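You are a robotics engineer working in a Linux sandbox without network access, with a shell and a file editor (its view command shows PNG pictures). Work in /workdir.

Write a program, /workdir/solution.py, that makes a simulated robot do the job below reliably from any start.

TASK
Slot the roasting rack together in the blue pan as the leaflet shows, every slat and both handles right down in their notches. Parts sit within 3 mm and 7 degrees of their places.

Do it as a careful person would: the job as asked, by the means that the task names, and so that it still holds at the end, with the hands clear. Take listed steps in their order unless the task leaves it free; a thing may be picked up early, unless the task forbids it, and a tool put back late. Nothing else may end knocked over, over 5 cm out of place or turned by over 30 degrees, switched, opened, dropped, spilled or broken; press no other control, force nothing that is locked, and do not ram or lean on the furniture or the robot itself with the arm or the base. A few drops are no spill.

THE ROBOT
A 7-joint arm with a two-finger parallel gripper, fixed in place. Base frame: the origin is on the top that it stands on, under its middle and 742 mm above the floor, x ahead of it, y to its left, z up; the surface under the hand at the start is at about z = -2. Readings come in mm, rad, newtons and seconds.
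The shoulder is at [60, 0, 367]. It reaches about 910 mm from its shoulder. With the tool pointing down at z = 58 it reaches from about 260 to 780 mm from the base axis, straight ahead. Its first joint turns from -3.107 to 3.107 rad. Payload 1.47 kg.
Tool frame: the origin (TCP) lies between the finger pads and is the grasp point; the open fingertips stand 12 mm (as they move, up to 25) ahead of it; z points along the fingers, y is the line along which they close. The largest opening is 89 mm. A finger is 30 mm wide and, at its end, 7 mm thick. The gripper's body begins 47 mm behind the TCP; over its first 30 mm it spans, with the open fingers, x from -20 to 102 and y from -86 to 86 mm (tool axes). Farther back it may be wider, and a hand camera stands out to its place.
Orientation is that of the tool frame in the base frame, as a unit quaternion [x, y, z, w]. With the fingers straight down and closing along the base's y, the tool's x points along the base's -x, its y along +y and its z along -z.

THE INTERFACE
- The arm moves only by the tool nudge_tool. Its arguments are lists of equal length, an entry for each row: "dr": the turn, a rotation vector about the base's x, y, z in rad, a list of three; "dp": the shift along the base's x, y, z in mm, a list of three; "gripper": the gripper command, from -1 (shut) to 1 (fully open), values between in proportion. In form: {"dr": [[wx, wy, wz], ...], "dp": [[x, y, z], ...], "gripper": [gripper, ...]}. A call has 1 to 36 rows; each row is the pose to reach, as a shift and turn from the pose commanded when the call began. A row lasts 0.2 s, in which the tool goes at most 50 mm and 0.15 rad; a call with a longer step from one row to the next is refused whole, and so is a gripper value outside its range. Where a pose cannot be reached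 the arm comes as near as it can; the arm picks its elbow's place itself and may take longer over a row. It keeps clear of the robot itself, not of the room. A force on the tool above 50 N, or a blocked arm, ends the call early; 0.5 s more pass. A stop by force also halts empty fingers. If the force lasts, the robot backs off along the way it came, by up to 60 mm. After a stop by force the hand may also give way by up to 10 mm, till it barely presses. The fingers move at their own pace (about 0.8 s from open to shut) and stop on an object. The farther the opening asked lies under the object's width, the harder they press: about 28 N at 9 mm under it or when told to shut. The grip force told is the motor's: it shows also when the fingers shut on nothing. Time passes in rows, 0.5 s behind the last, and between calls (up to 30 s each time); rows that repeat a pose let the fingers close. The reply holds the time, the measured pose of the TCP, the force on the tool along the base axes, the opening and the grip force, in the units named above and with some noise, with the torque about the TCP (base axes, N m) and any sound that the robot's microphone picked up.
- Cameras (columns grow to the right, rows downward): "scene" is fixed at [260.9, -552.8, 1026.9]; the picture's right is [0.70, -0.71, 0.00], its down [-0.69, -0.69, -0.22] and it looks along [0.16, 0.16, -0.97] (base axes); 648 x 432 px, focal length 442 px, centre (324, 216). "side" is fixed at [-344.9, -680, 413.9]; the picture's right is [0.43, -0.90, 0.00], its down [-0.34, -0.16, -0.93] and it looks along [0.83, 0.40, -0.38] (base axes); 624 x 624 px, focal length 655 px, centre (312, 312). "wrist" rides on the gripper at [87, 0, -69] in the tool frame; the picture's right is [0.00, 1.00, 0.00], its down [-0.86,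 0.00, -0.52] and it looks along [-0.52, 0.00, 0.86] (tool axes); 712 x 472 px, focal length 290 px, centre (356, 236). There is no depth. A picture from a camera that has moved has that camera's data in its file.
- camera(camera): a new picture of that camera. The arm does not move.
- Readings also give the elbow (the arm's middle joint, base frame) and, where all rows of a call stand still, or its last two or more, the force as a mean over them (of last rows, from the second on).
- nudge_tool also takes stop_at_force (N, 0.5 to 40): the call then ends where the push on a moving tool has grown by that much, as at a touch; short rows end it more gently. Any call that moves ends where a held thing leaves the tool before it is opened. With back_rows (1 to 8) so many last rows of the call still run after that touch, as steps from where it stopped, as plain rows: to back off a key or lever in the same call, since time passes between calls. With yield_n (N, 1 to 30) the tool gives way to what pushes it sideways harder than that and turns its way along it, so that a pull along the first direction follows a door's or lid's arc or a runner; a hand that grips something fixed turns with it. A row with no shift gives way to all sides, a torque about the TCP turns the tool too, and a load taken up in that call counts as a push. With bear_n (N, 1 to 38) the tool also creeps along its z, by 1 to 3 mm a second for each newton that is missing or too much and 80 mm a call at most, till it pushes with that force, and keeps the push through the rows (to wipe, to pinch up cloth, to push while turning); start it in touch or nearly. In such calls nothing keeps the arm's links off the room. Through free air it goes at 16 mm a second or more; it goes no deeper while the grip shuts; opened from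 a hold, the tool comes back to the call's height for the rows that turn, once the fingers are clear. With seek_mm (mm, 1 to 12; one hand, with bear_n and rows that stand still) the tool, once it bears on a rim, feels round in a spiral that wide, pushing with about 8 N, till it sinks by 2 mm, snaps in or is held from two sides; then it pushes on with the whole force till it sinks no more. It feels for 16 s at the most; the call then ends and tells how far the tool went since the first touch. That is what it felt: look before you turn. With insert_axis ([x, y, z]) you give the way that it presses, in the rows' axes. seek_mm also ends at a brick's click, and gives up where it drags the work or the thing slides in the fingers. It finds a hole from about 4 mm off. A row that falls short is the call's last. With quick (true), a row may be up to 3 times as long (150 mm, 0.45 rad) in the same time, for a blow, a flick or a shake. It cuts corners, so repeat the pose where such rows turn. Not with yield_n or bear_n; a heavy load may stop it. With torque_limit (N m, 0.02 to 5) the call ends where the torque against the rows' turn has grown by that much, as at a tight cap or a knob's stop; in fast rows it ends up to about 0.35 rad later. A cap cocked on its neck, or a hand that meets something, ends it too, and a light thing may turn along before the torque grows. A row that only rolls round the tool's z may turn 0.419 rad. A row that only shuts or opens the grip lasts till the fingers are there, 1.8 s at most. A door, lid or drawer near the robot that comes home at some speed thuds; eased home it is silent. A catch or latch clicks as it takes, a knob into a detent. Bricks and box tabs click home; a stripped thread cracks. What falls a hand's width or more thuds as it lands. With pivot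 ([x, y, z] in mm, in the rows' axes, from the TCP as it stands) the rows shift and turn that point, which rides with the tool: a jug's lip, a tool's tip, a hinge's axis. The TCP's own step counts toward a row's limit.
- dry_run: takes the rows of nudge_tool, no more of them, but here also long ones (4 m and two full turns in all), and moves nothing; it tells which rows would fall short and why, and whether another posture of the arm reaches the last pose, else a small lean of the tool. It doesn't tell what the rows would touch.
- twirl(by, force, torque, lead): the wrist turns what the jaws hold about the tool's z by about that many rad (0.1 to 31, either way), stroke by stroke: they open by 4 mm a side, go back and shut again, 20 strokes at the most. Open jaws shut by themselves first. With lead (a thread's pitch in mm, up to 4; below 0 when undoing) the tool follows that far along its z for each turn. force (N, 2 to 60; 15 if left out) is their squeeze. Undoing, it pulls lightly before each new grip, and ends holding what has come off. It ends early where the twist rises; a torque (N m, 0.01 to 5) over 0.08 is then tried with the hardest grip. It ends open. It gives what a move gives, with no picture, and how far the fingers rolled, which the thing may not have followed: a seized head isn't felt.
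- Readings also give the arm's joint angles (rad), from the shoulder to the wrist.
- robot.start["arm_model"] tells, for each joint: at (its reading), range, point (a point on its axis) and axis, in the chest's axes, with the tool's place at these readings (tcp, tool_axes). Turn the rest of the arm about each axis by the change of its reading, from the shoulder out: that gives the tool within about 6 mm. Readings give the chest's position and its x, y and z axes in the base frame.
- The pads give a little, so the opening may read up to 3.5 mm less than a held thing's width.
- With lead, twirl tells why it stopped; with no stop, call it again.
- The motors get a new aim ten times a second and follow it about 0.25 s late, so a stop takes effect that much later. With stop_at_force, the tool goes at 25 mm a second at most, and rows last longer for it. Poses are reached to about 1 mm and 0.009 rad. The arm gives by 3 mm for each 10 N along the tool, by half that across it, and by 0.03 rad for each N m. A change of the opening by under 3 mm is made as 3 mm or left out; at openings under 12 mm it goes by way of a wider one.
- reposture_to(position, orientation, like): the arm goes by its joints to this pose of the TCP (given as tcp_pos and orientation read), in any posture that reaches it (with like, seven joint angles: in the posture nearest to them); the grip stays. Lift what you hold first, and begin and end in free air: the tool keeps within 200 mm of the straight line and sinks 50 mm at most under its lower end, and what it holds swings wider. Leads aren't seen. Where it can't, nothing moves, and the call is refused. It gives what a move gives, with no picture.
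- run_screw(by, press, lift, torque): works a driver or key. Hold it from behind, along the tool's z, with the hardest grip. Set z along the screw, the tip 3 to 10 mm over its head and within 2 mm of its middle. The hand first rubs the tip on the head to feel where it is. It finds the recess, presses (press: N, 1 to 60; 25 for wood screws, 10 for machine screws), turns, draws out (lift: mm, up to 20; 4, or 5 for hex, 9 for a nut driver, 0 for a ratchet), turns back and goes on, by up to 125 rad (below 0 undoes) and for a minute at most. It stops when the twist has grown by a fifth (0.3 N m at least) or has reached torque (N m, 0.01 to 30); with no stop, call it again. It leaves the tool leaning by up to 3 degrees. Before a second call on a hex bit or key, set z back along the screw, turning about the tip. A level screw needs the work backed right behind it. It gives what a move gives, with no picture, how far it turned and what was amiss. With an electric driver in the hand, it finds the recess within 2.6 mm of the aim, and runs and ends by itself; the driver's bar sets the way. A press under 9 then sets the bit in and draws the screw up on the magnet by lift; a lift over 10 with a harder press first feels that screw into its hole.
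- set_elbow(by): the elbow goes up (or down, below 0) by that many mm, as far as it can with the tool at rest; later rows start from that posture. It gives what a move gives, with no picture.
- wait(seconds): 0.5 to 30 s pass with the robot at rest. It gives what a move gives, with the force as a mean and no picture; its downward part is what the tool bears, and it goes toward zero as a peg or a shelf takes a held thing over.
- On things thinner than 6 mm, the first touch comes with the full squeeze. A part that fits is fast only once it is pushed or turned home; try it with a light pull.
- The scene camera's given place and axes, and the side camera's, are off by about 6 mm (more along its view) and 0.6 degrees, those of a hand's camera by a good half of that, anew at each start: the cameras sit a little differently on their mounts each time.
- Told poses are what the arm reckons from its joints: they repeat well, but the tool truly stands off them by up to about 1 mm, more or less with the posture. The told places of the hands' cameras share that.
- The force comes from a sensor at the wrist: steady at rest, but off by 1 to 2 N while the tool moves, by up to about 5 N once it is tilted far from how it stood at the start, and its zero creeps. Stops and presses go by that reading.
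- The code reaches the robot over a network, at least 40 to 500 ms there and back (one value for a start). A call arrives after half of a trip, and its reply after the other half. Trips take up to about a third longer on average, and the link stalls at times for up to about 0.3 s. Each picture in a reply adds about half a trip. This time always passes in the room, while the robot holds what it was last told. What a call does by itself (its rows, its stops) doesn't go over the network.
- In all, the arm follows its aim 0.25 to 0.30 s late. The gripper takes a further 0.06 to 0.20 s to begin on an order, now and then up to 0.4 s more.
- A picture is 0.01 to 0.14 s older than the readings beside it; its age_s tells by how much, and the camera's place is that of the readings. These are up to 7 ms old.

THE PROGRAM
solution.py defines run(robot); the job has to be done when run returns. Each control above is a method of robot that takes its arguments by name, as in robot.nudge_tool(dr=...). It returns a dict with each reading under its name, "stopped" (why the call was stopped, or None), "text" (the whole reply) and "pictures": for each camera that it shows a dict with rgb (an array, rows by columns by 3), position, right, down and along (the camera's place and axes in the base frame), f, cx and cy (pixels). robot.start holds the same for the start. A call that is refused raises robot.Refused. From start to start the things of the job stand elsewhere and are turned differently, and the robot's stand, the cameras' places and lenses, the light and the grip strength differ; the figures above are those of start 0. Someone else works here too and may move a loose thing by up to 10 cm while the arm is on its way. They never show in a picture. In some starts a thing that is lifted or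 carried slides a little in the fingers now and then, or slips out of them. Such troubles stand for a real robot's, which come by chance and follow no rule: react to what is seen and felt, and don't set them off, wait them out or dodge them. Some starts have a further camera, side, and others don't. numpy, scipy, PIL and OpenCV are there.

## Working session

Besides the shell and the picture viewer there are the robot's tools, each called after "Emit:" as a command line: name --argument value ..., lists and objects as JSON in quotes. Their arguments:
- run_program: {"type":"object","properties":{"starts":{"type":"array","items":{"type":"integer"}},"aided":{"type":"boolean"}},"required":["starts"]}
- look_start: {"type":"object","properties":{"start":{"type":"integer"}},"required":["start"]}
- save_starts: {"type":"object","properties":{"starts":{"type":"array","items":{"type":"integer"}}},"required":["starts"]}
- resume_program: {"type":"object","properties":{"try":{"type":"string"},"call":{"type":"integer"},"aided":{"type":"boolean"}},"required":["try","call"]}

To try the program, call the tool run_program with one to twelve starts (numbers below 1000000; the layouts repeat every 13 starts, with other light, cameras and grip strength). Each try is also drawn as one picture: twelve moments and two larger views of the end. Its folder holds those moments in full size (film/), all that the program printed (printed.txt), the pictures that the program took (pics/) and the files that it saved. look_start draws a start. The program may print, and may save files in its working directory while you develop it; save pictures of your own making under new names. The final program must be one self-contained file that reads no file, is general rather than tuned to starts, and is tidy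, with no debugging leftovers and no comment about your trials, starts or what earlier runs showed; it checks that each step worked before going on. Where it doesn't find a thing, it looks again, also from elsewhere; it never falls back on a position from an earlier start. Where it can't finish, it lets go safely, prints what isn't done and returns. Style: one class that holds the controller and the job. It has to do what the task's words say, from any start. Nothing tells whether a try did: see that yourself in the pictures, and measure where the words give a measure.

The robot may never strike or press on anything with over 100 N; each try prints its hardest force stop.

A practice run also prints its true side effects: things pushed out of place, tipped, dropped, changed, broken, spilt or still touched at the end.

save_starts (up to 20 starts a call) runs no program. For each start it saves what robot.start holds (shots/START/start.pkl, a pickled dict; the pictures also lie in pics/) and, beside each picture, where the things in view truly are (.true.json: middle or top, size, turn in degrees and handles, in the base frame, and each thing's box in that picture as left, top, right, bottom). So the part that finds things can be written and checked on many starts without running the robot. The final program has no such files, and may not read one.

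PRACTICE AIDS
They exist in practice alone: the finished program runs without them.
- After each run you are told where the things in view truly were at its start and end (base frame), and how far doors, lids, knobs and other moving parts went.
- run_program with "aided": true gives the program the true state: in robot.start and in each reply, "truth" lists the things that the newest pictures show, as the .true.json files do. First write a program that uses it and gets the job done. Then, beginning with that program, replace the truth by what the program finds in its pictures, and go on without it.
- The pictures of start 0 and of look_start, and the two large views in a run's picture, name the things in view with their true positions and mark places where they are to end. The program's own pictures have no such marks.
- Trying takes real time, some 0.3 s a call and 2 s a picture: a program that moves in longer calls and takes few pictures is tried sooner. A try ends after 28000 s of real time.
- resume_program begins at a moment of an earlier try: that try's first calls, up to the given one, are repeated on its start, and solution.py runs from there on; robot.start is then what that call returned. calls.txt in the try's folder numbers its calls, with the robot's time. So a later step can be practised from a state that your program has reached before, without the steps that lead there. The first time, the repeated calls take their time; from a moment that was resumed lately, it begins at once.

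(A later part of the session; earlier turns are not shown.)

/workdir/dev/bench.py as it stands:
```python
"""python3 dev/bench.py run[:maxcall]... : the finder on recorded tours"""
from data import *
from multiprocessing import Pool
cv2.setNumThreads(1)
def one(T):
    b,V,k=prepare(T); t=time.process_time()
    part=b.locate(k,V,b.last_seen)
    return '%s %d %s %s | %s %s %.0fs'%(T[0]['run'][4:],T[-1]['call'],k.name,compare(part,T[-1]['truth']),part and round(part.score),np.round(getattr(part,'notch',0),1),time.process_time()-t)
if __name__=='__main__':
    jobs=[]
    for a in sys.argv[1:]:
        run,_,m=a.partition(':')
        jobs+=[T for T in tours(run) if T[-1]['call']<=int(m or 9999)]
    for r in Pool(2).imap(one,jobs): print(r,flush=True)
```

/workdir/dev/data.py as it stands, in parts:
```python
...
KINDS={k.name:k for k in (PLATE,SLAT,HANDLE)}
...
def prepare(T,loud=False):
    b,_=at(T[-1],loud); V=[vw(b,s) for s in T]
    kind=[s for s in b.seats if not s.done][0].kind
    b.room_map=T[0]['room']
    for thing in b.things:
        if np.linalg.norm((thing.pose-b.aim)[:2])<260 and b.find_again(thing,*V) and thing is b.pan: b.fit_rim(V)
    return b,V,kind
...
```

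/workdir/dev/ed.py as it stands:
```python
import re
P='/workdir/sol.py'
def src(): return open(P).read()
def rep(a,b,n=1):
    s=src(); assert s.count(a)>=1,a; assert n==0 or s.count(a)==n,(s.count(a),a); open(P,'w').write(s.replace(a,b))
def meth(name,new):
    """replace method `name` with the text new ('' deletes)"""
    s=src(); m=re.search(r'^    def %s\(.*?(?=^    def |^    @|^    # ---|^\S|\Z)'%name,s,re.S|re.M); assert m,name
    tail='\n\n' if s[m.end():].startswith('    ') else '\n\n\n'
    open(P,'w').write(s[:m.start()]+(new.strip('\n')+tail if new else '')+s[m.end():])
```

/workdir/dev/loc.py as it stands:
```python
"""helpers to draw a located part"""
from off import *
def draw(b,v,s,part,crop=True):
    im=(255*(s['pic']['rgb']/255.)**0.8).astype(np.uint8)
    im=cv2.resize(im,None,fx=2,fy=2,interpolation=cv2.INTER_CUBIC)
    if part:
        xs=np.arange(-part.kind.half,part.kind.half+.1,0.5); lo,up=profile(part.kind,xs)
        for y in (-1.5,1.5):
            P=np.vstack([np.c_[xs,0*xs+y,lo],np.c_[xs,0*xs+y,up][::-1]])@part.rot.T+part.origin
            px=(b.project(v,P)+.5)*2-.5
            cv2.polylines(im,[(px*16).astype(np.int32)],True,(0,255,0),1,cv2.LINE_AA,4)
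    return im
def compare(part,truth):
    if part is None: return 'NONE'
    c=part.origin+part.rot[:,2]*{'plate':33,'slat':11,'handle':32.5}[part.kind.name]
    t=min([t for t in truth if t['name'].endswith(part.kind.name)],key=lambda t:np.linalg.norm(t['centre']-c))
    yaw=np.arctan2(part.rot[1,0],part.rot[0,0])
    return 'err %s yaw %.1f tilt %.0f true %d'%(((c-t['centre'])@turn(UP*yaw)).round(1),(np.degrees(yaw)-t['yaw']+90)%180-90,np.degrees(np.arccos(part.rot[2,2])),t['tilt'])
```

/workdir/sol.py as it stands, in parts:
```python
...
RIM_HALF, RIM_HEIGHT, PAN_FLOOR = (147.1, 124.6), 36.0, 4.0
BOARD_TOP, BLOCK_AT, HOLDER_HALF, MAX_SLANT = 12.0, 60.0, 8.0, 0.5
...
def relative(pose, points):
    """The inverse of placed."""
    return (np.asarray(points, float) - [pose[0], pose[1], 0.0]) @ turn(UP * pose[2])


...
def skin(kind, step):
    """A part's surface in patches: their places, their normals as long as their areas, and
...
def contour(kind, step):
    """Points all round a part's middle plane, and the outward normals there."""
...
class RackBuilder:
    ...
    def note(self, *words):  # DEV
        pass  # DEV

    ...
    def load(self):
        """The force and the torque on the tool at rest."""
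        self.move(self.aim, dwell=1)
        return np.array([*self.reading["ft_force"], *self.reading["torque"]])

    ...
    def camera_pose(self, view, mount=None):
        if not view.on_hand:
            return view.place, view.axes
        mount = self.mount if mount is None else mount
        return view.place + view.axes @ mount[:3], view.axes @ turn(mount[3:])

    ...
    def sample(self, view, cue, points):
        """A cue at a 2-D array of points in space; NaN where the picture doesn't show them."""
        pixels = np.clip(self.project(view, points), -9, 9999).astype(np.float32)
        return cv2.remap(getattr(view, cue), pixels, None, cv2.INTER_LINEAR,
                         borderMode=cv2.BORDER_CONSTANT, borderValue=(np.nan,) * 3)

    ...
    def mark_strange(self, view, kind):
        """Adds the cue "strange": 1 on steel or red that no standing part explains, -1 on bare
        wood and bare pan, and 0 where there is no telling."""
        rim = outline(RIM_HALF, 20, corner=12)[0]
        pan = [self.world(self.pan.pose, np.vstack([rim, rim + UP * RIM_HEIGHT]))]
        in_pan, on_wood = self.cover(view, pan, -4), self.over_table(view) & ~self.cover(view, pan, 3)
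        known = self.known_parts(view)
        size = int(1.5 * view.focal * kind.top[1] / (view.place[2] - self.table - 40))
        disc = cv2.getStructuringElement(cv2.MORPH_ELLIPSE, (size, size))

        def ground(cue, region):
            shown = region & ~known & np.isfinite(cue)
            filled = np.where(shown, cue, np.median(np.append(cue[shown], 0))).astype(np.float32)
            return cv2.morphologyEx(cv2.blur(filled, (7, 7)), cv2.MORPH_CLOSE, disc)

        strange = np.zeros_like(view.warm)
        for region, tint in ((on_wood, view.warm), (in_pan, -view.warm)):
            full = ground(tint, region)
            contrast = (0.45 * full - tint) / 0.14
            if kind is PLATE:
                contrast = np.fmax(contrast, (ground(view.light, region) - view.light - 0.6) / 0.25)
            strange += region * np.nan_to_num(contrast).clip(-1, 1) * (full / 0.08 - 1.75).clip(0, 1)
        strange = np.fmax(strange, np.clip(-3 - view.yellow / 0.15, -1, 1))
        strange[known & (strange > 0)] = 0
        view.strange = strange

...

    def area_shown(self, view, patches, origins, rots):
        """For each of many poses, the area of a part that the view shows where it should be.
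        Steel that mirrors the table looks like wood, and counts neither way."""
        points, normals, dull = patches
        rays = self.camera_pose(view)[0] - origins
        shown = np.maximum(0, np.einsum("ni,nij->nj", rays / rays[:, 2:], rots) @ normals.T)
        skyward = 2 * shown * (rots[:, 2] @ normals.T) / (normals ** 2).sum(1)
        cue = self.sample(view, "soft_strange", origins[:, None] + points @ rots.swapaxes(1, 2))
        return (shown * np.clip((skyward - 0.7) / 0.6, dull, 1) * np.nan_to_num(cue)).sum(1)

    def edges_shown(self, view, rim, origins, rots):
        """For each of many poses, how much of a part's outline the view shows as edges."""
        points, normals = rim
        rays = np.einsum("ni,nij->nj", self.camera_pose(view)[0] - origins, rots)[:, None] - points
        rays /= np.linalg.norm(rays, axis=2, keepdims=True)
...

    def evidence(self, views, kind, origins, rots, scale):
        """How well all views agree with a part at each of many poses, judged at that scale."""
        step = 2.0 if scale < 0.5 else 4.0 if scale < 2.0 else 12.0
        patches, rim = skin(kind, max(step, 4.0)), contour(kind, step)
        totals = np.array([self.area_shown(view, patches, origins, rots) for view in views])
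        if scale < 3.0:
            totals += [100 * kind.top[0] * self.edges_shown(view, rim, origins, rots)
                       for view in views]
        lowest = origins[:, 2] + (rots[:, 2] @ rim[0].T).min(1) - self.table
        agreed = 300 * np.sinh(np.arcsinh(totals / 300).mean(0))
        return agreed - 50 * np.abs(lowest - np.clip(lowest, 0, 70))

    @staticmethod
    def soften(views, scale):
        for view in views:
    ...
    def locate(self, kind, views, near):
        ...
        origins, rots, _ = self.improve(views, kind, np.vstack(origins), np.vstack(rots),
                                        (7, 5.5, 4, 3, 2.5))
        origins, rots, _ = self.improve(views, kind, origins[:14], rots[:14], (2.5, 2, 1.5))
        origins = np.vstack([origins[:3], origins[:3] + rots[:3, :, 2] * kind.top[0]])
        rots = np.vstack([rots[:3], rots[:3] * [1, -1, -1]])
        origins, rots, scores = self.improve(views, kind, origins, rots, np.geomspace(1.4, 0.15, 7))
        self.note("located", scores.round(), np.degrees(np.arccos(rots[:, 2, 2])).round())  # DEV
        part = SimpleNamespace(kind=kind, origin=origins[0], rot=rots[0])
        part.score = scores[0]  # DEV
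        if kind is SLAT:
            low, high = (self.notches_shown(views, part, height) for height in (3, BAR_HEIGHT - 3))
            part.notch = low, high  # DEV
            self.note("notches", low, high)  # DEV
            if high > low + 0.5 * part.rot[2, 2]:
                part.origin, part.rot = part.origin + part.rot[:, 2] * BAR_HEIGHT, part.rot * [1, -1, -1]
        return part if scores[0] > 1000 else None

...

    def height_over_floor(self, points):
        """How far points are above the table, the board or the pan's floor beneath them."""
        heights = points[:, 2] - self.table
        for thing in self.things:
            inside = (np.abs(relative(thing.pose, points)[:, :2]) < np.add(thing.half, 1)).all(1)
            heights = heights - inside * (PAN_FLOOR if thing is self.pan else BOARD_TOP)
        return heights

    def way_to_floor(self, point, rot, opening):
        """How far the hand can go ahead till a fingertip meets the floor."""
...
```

View /workdir/v/a.png

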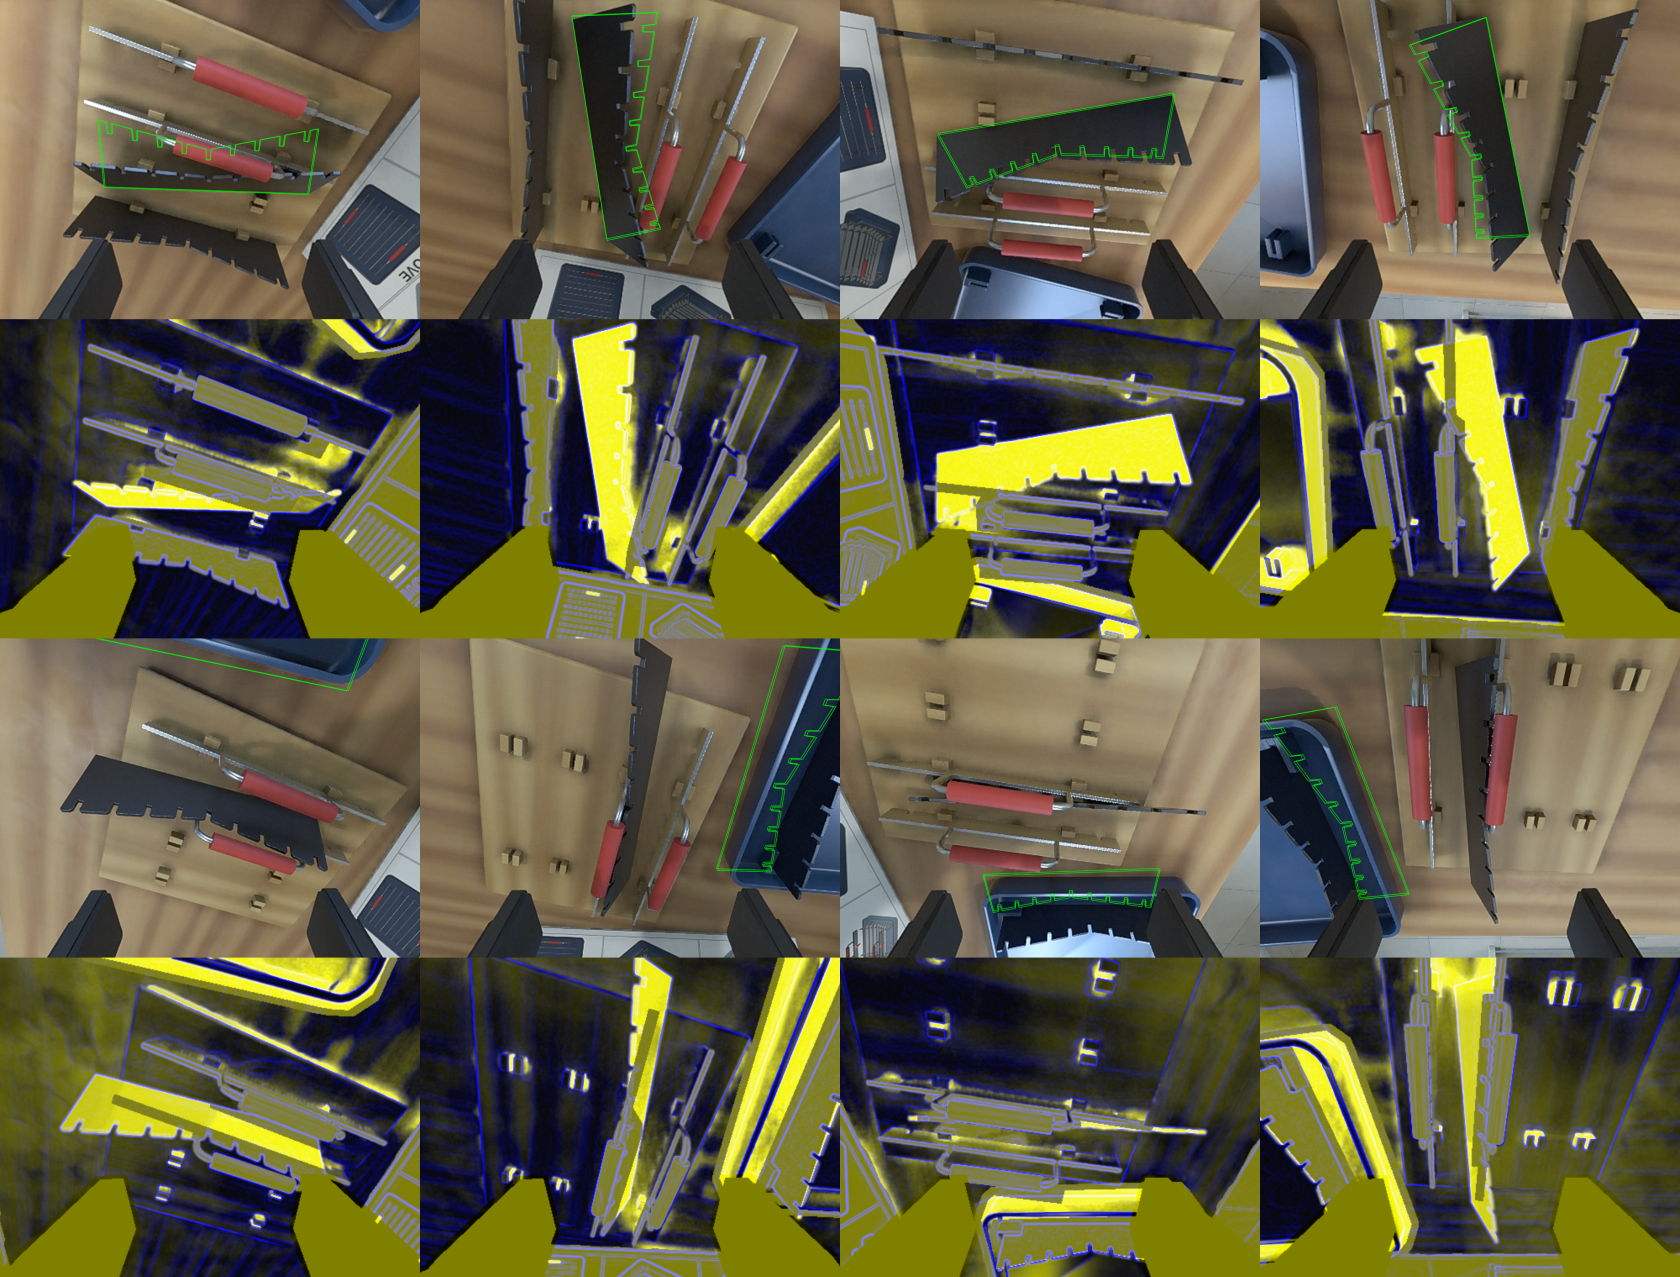

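```bash
cd /workdir && cat > dev/p.py <<'E'
from ed import *
rep('''        for region, tint in ((on_wood, view.warm), (in_pan, -view.warm)):
''','''        for region, tint, dark_worth in ((on_wood, view.warm, 0.5), (in_pan, -view.warm, 0.0)):
''')
rep('''                contrast = np.fmax(contrast, (ground(view.light, region) - view.light - 0.6) / 0.25)
''','''                darkness = (ground(view.light, region) - view.light - 0.6) / 0.25
                contrast = np.maximum(contrast, np.minimum(darkness, dark_worth))
''')
meth('area_shown','''
    def area_shown(self, view, patches, origins, rots):
        """For each of many poses, how much of the table a part hides where it should. Steel
        that mirrors the table looks like wood, and counts neither way."""
        points, normals, dull = patches
        eye = self.camera_pose(view)[0]
        spots = origins[:, None] + points @ rots.swapaxes(1, 2)
        facing = np.einsum("ni,nij->nj", eye - origins, rots) @ normals.T - (points * normals).sum(1)
        depth = np.maximum(eye[2] - spots[..., 2], 100)
        shown = np.maximum(0, facing) / depth
        skyward = 2 * shown * (rots[:, 2] @ normals.T) / (normals ** 2).sum(1)
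        shown *= np.clip((skyward - 0.7) / 0.6, dull, 1) * ((eye[2] - self.table) / depth) ** 2
        return (shown * np.nan_to_num(self.sample(view, "soft_strange", spots))).sum(1)
''')
meth('evidence','''
    def evidence(self, views, kind, origins, rots, scale):
        """How well all views agree with a part at each of many poses, judged at that scale."""
        step = 2.0 if scale < 0.5 else 4.0 if scale < 2.0 else 12.0
        patches, rim = skin(kind, max(step, 4.0)), contour(kind, step)
        totals = np.array([self.area_shown(view, patches, origins, rots) for view in views])
        if scale < 3.0:
            totals += [130 * kind.top[0] * self.edges_shown(view, rim, origins, rots)
                       for view in views]
        spots = origins[:, None] + contour(kind, 20.0)[0] @ rots.swapaxes(1, 2)
        lowest = self.height_over_floor(spots).min(1)
        agreed = 300 * np.sinh(np.arcsinh(totals / 300).mean(0))
        return agreed - 5 * kind.top[0] * np.abs(lowest - np.clip(lowest, -scale, 70))
''')
meth('height_over_floor','''
    def height_over_floor(self, points):
        """How far points are above the table, the board or the pan's floor beneath them."""
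        heights = points[..., 2] - self.table
        for thing in self.things:
            inside = (np.abs(relative(thing.pose, points)[..., :2]) < thing.half).all(-1)
            heights = heights - inside * (PAN_FLOOR if thing is self.pan else BOARD_TOP)
        return heights
''')
E
cd dev && python3 p.py && cd .. && OMP_NUM_THREADS=1 python3 dev/bench.py 016_start0:129 016_start1:106 016_start2:99 016_start3 016_start4:303 016_start5 016_start6 016_start7:282 | cut -c6-
```

```text
0 129 plate err [0.  0.1 1.2] yaw 0.0 tilt 4 true 4 | 7975 0 16s
1 77 plate err [-0.2 -0.4  2.2] yaw -0.1 tilt 4 true 4 | 7981 0 16s
1 104 plate err [ -12.6 -122.5   -8.2] yaw 10.9 tilt 60 true 4 | 3635 0 16s
2 77 plate err [0.2 0.7 1.4] yaw 0.3 tilt 4 true 4 | 8650 0 16s
2 99 plate err [-2.6 16.5 33.2] yaw -32.6 tilt 87 true 0 | 10714 0 16s
3 174 slat err [ 1.1  0.9 -0.3] yaw 0.0 tilt 0 true 0 | 4426 [3.4 1.1] 6s
3 213 slat err [-0.3  2.4 -1.3] yaw 0.6 tilt 118 true 122 | 6171 [8.  0.1] 6s
3 260 slat err [ 1.4  1.7 -1.1] yaw -0.0 tilt 179 true 180 | 4581 [7.5 3.2] 6s
3 281 slat err [-0.1  1.6 -0.1] yaw 0.3 tilt 118 true 118 | 7500 [7.1 0.1] 6s
3 333 slat err [-0.1  1.3 -0.6] yaw 0.1 tilt 3 true 3 | 4212 [1.4 0.7] 6s
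3 371 slat err [ 0.3  1.3 -0.1] yaw 0.2 tilt 117 true 117 | 8889 [7.4 0.2] 6s
3 392 slat err [ 1.   1.3 -1.1] yaw -0.4 tilt 61 true 58 | 7666 [7.7 0.4] 6s
3 405 slat err [0.7 0.1 0.7] yaw -0.4 tilt 60 true 58 | 7766 [7.  0.2] 6s
3 426 slat err [ 0.9 -0.2  0.9] yaw -0.1 tilt 1 true 0 | 4102 [1.3 0.8] 6s
4 77 plate err [ 0.7 -0.6  1. ] yaw -0.3 tilt 80 true 80 | 18835 0 16s
4 92 plate err [-0.6 -0.   1.5] yaw 0.6 tilt 43 true 44 | 13028 0 16s
4 158 slat err [ 0.2 -0.5  0.6] yaw 0.3 tilt 120 true 122 | 7660 [7.9 0.4] 6s
4 178 slat err [-0.2 -0.7  0.4] yaw 0.4 tilt 60 true 58 | 7634 [7.6 0.4] 6s
4 191 slat err [ 0.1 -0.9  0.5] yaw 0.3 tilt 60 true 58 | 7441 [6.  0.2] 6s
4 211 slat err [0.  0.1 1. ] yaw -0.1 tilt 120 true 122 | 7645 [7.9 0.4] 6s
4 231 slat err [-0.1 -0.   0.5] yaw -0.1 tilt 60 true 58 | 7602 [7.1 0.4] 6s
4 251 slat err [0.1 0.1 1.2] yaw -0.1 tilt 120 true 122 | 7595 [8.  0.5] 6s
4 271 slat err [-0.3  0.1  0.9] yaw -0.1 tilt 60 true 58 | 7557 [7.4 0.3] 6s
4 291 slat err [-0.1 -0.5  2.6] yaw -0.0 tilt 90 true 90 | 10086 [7.7 0.1] 6s
4 303 slat err [-0.4 -0.7  2.4] yaw -0.0 tilt 87 true 90 | 10124 [7.7 0.1] 6s
5 120 slat err [-0.2  0.3 -0.6] yaw 0.5 tilt 0 true 0 | 4640 [2.  1.1] 6s
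5 222 slat err [ 0.4 -0.5 -0.6] yaw 0.5 tilt 0 true 0 | 5138 [1.8 1.2] 6s
5 259 slat err [ 0.6  0.1 -0.4] yaw 0.6 tilt 0 true 0 | 4959 [1.3 0.8] 6s
6 110 plate err [ 0.7 -1.3 -0.1] yaw -0.3 tilt 22 true 22 | 8177 0 16s
6 132 plate err [ 0.2 -1.8  0.3] yaw -0.0 tilt 76 true 77 | 12860 0 16s
6 206 slat err [-0.  -0.7  0.2] yaw 0.4 tilt 1 true 0 | 5112 [2.  1.1] 6s
6 354 handle err [ 0.7 -1.2  0.3] yaw 0.1 tilt 3 true 3 | 6489 0 8s
6 395 handle err [-0.3  0.3  0.1] yaw 0.0 tilt 129 true 129 | 8932 0 9s
7 77 plate err [ 0.6 -0.2  0.1] yaw -0.2 tilt 89 true 90 | 19487 0 17s
7 201 slat err [-0.7  0.2  1. ] yaw -0.7 tilt 1 true 0 | 4027 [2.2 0.6] 6s
7 262 slat err [-0.1  0.4 -0.1] yaw -0.9 tilt 122 true 122 | 6311 [7.8 0.1] 6s
7 282 slat err [ 0.3 -0.3  0.1] yaw -0.0 tilt 122 true 122 | 6536 [7.9 0.1] 6s
```

```bash
cd /workdir && rm -f v/*; python3 dev/data.py 016_start1 80 016_start2 80 | grep -v rim
```

```text
    find pan [ 286.597 -282.881    1.61 ] 0.56
    find plate board [350.159  15.628   6.12 ] 0.45
    located [3635. 3295. 3273. 3074. 2867. 2210.] [ 60. 128.  41. 125. 137.  56.]
err [ -12.6 -122.5   -8.2] yaw 10.9 tilt 60 true 4
    find plate board [338.573  25.962   6.28 ] 0.76
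    located [10714. 10687. 10659. 10649. 10530. 10521.] [ 87.  77.  90. 105.  97.  97.]
err [-2.6 16.5 33.2] yaw -32.6 tilt 87 true 0
```

View /workdir/v/a.png

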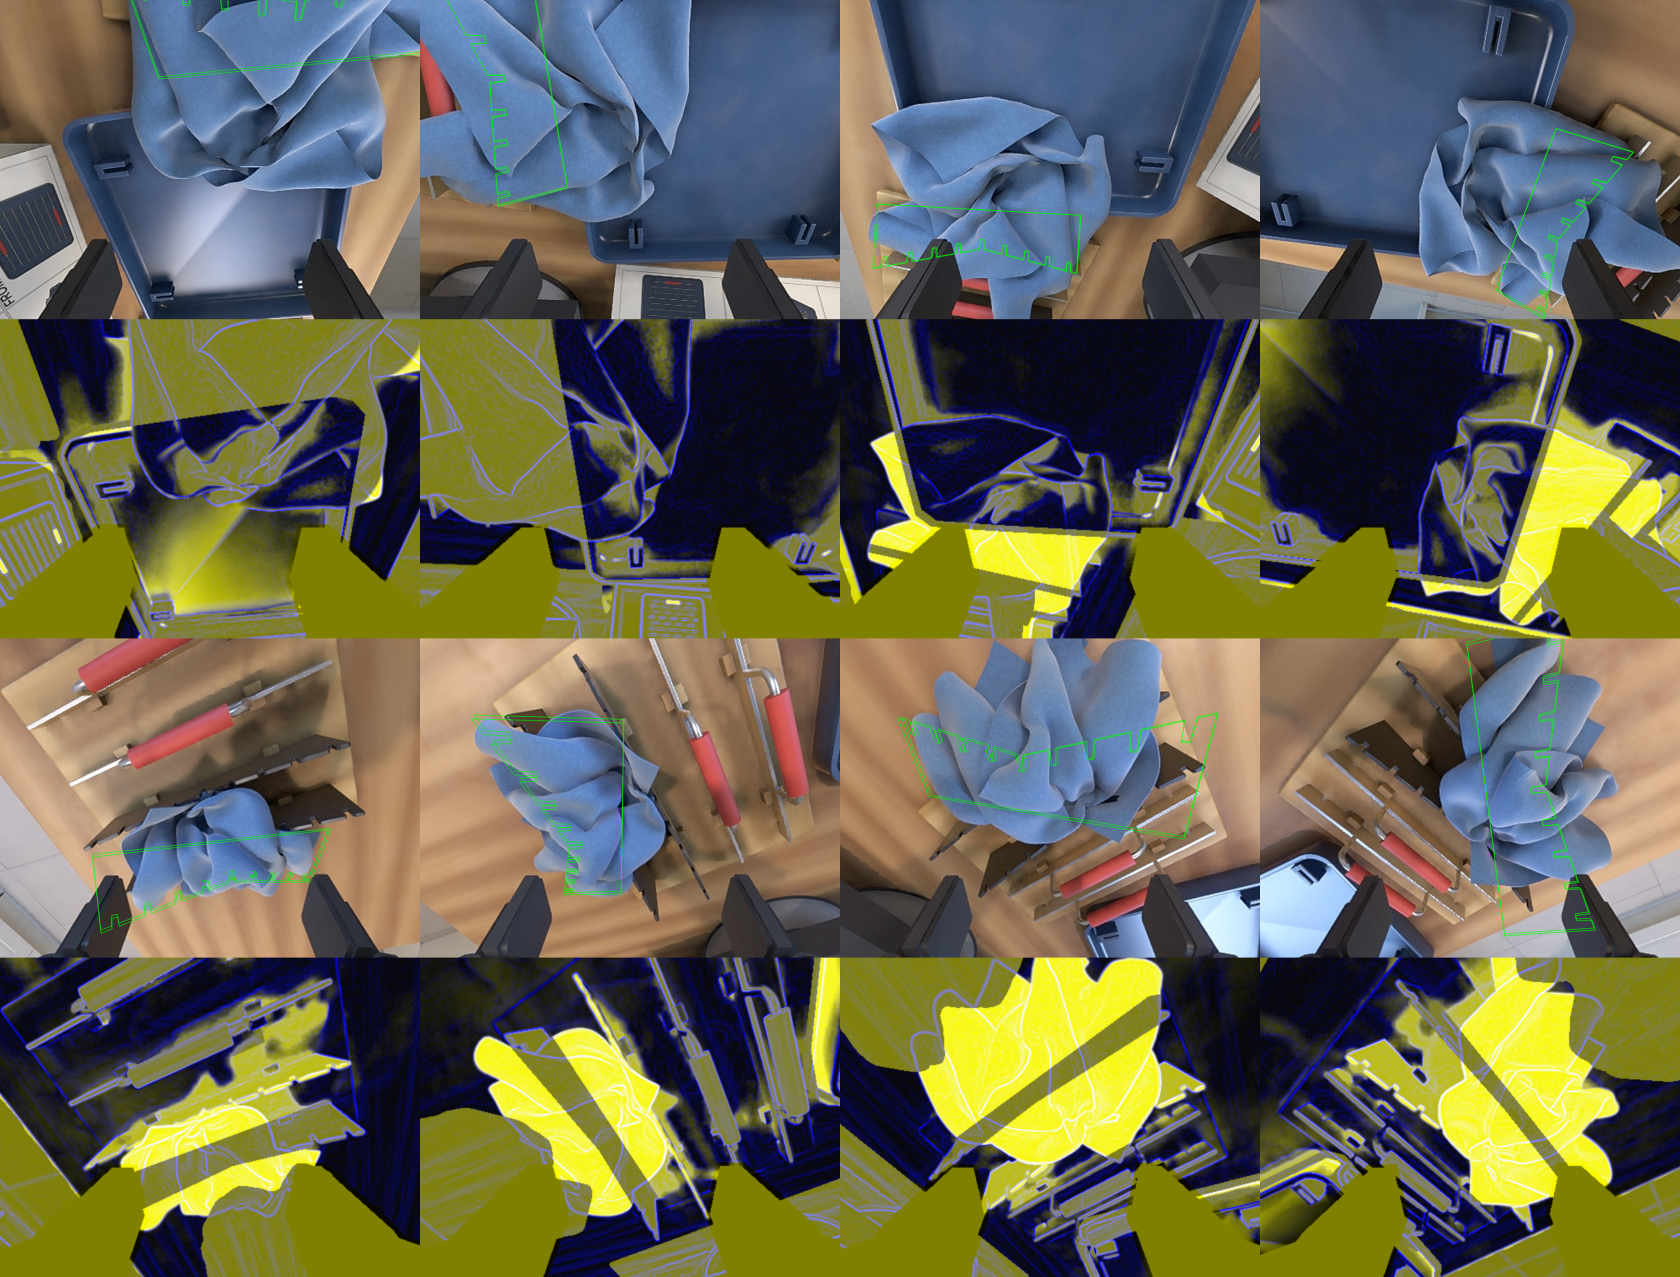

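```bash
cd /workdir && cat > dev/p.py <<'E'
from ed import *
rep('''        part.score = scores[0]  # DEV
''','''        outlined = np.mean([self.edges_shown(view, contour(kind, 2.0), origins, rots)[0]
                            for view in views])
        part.score = scores[0], outlined  # DEV
        self.note("outlined", outlined)  # DEV
''')
s=open('/workdir/dev/bench.py').read()
s=s.replace("part and round(part.score)","part and '%.0f %.2f'%part.score").replace("b,V,k=prepare(T);","b,V,k=prepare(T); k=KINDS.get(os.environ.get('KIND'),k);")
open('/workdir/dev/bench.py','w').write(s)
E
cd dev && python3 p.py && cd .. && export OMP_NUM_THREADS=1; python3 dev/bench.py 016_start0:129 016_start1:106 016_start2:99 016_start3:372 016_start4:160 016_start5:130 016_start6 016_start7:262 | cut -c6- | awk '{print $1,$2,$3,$(NF-6),$(NF-5),$(NF-4),$(NF-3),$(NF-2),$(NF-1)}'; for k in slat plate handle; do echo $k; KIND=$k python3 dev/bench.py 016_start0:145 016_start2:77 016_start5:230 016_start3:180| cut -d'|' -f2; done
```

```text
0 129 plate true 4 | 7975 1.00 0
1 77 plate true 4 | 7981 1.01 0
1 104 plate true 4 | 3635 0.07 0
2 77 plate true 4 | 8650 1.10 0
2 99 plate true 0 | 10714 0.06 0
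3 174 slat 0 | 4426 1.31 [3.4 1.1]
3 213 slat 122 | 6171 1.08 [8. 0.1]
3 260 slat 180 | 4581 1.35 [7.5 3.2]
3 281 slat 118 | 7500 1.22 [7.1 0.1]
3 333 slat 3 | 4212 1.24 [1.4 0.7]
3 371 slat 117 | 8889 1.37 [7.4 0.2]
4 77 plate true 80 | 18835 0.91 0
4 92 plate true 44 | 13028 1.12 0
4 158 slat 122 | 7660 1.21 [7.9 0.4]
5 120 slat 0 | 4640 1.39 [2. 1.1]
6 110 plate true 22 | 8177 1.16 0
6 132 plate true 77 | 12860 1.11 0
6 206 slat 0 | 5112 1.52 [2. 1.1]
6 354 handle true 3 | 6489 1.05 0
6 395 handle true 129 | 8932 1.42 0
7 77 plate true 90 | 19487 0.99 0
7 201 slat 0 | 4027 1.16 [2.2 0.6]
7 262 slat 122 | 6311 1.11 [7.8 0.1]
slat
 1336 0.45 [0.9 2.5] 6s
 2093 0.50 [0.4 0.3] 6s
 1485 0.55 [1.1 1.2] 6s
 4640 1.39 [2.  1.1] 6s
 5138 1.56 [1.8 1.2] 6s
 4426 1.31 [3.4 1.1] 6s
plate
 7975 1.00 0 17s
 2204 0.28 0 17s
 8650 1.10 0 17s
 None 0 17s
 2702 0.45 0 16s
 2990 0.58 0 16s
handle
 None 0 9s
 1612 0.49 0 9s
 None 0 8s
 3642 1.19 0 8s
 4025 1.53 0 8s
 3378 1.28 0 9s
```

```bash
cd /workdir && cat > dev/ht.py <<'E'
"""handle tilts over time"""
import pickle,numpy as np,sys
np.set_printoptions(suppress=True,precision=1,linewidth=200)
for run in sys.argv[1:]:
    T=pickle.load(open(f'/workdir/runs/{run}/truths.pkl','rb')); old=None; print(run)
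    for t in T:
        h=[(o['tilt']) for o in t[-1] if 'handle' in o['name'] and 65<o['centre'][2]<95]
        if h and h!=old: print(' ',t[0],np.array(t[1]),t[3],np.array(t[4]),h); old=h
E
python3 dev/ht.py 016_start5 016_start3; dev/lg 016_start5 330 | grep -v TRUE | tail -42
```

```text
016_start5
  307 [ 565.8 -257.7   94. ] 13.7 [ 0.2 -0.2 -1.4] [1]
  314 [ 273.9 -331.9  107.7] 13.7 [-0.5  0.   1.4] [0]
  321 [ 258.7 -258.2   94.7] 0.0 [0.3 0.2 3.2] [3]
  322 [ 258.7 -259.2   94.8] 0.0 [0.2 0.2 3.9] [1]
  323 [ 257.4 -256.9  151.7] 0.0 [ 0.6 -0.1  0.3] [0]
  325 [ 298.1 -404.6   94.7] 0.0 [-0.5  0.3  8.8] [3]
  326 [ 296.6 -403.3  151.2] 0.0 [-0.1 -0.3 -0.1] [0]
  332 [ 615.9 -255.8   93.9] 13.7 [ 0.2 -0.2 -1.4] [0, 0]
  333 [ 615.8 -255.2  194.8] 13.7 [ 0.5 -0.1 -1.2] [0]
  339 [ 459.8 -282.8  107.1] 13.7 [ 0.1 -0.1  0.1] [0, 0]
  343 [ 459.5 -282.1  107.1] 24.4 [ 0.3 -0.2  0.2] [0, 6]
  346 [ 445.3 -207.4   93.3] 0.0 [3.4 1.4 2.9] [0, 7]
  349 [ 484.2 -355.2   94.5] 0.0 [0.6 0.8 6.3] [0, 0]
  350 [ 482.6 -355.   152.5] 0.0 [ 0.5 -0.1  0.3] [0, 7]
  371 [ 485.1 -316.6   61.2] 2.8 [-10.8   0.6   6.2] [7, 7]
  394 [ 390.6 -339.5  116.9] 13.7 [ 0.3 -0.3  0.5] [0, 7]
  396 [ 390.7 -339.5  116.2] 24.9 [ 0.2 -0.1  0.2] [6, 7]
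  397 [ 390.7 -339.1  152.3] 24.9 [0.4 0.  0.1] [7, 7]
  402 [ 390.8 -339.5  117.4] 13.7 [ 0.2 -0.2  0.6] [0, 7]
  412 [ 575.9 -289.1  117.1] 13.7 [ 0.2 -0.2  0.5] [0, 1]
  414 [ 576.  -289.1  115.8] 24.9 [ 0.2 -0.3  0.3] [0, 7]
  420 [ 575.8 -289.5  117. ] 13.7 [0.2 0.  0.3] [0, 2]
  422 [ 575.8 -289.6  116.2] 24.9 [0.3 0.1 0.1] [0, 0]
016_start3
  485 [ 338.8 -358.1  102.8] 13.6 [ 0.1 -0.1 -0.4] [1]
  491 [ 338.6 -357.9  101.5] 24.5 [ 0.2 -0.1 -0.4] [0]
  494 [ 262.6 -350.4   90.3] 0.0 [-0.2  0.3  1. ] [1]
  495 [ 263.2 -350.3   89.6] 0.0 [-0.5  4.1  9.9] [2]
  496 [ 262.5 -349.8  146.7] 0.0 [-0.2  0.1 -0.5] [0]
  498 [ 415.1 -358.9   90.2] 0.0 [-0.7  1.2  7. ] [1]
  499 [ 414.3 -357.6  146.8] 0.0 [ 0.2 -0.1 -0.3] [0]
  512 [ 348.7 -164.9  102.4] 13.6 [ 0.3 -0.3 -1.2] [0, 0]
  519 [ 273.8 -157.4   90.1] 0.0 [-0.7  0.2  1.9] [0, 3]
  520 [ 273.4 -158.1   89.7] 0.0 [-1.   0.3 10.2] [0, 6]
  521 [ 272.  -157.3  146.8] 0.0 [ 0.1 -0.2 -0.4] [0, 0]
  523 [ 425.5 -165.7   90.4] 0.0 [-0.7  0.1  1.6] [0, 2]
  525 [ 424.2 -165.2  147.1] 0.0 [ 0.  -0.2 -0.3] [0, 0]
331 grip 13.7 [0.30 -0.30 0.50] [0.21 -0.05 -0.40]
340 first gap -0.02
346 pressed -1.82
349 pressed -0.62
350 === REARRANGE
352 slide plate board [562.4 -197.7 37.4] [689.7 -225.4 37.4] [[0 0 0] -0.43] 14
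356 hold 14 [0 0.20 0.30]
358 slid 14 [-0.70 -0.10 0.30] [0.03 0.07 -0.11] [3.46 -1.02 -0.40]
359 relaxed [1.50 0.20 0.20] [3.16 -1.02 -0.50]
365 slide pan [366.5 -306.9 61.4] [485.9 -315 61.4] [[0 0 0] 0.52] 3
369 hold 2.80 [-0.50 -0.70 0.40]
371 slid 2.80 [-10.8 0.60 6.20] [0.29 0.28 0.08] [-0.84 -1.57 -0.20]
372 relaxed [-1 -0.80 0.60] [-1.14 -1.67 -0.10]
378 slide slat board [161.6 -342.2 37.4] [240.9 -338.9 37.4] [[0 0 0] -1.34] 14
382 hold 14 [0.20 1.20 0.40]
384 slid 14 [-0.80 0 0.20] [-0.01 0.08 0.27] [4.25 -0.16 -0.60]
385 relaxed [0.70 -0.80 0.20] [3.25 -0.46 -0.20]
391 upright 6.88
391 !! pinch 6.88
399 upright 6.76
399 !! pinch 6.76
407 upright 0.38
409 upright -4.75
409 !! pinch -4.75
417 upright -4.75
417 !! pinch -4.75
425 upright 1.50
```

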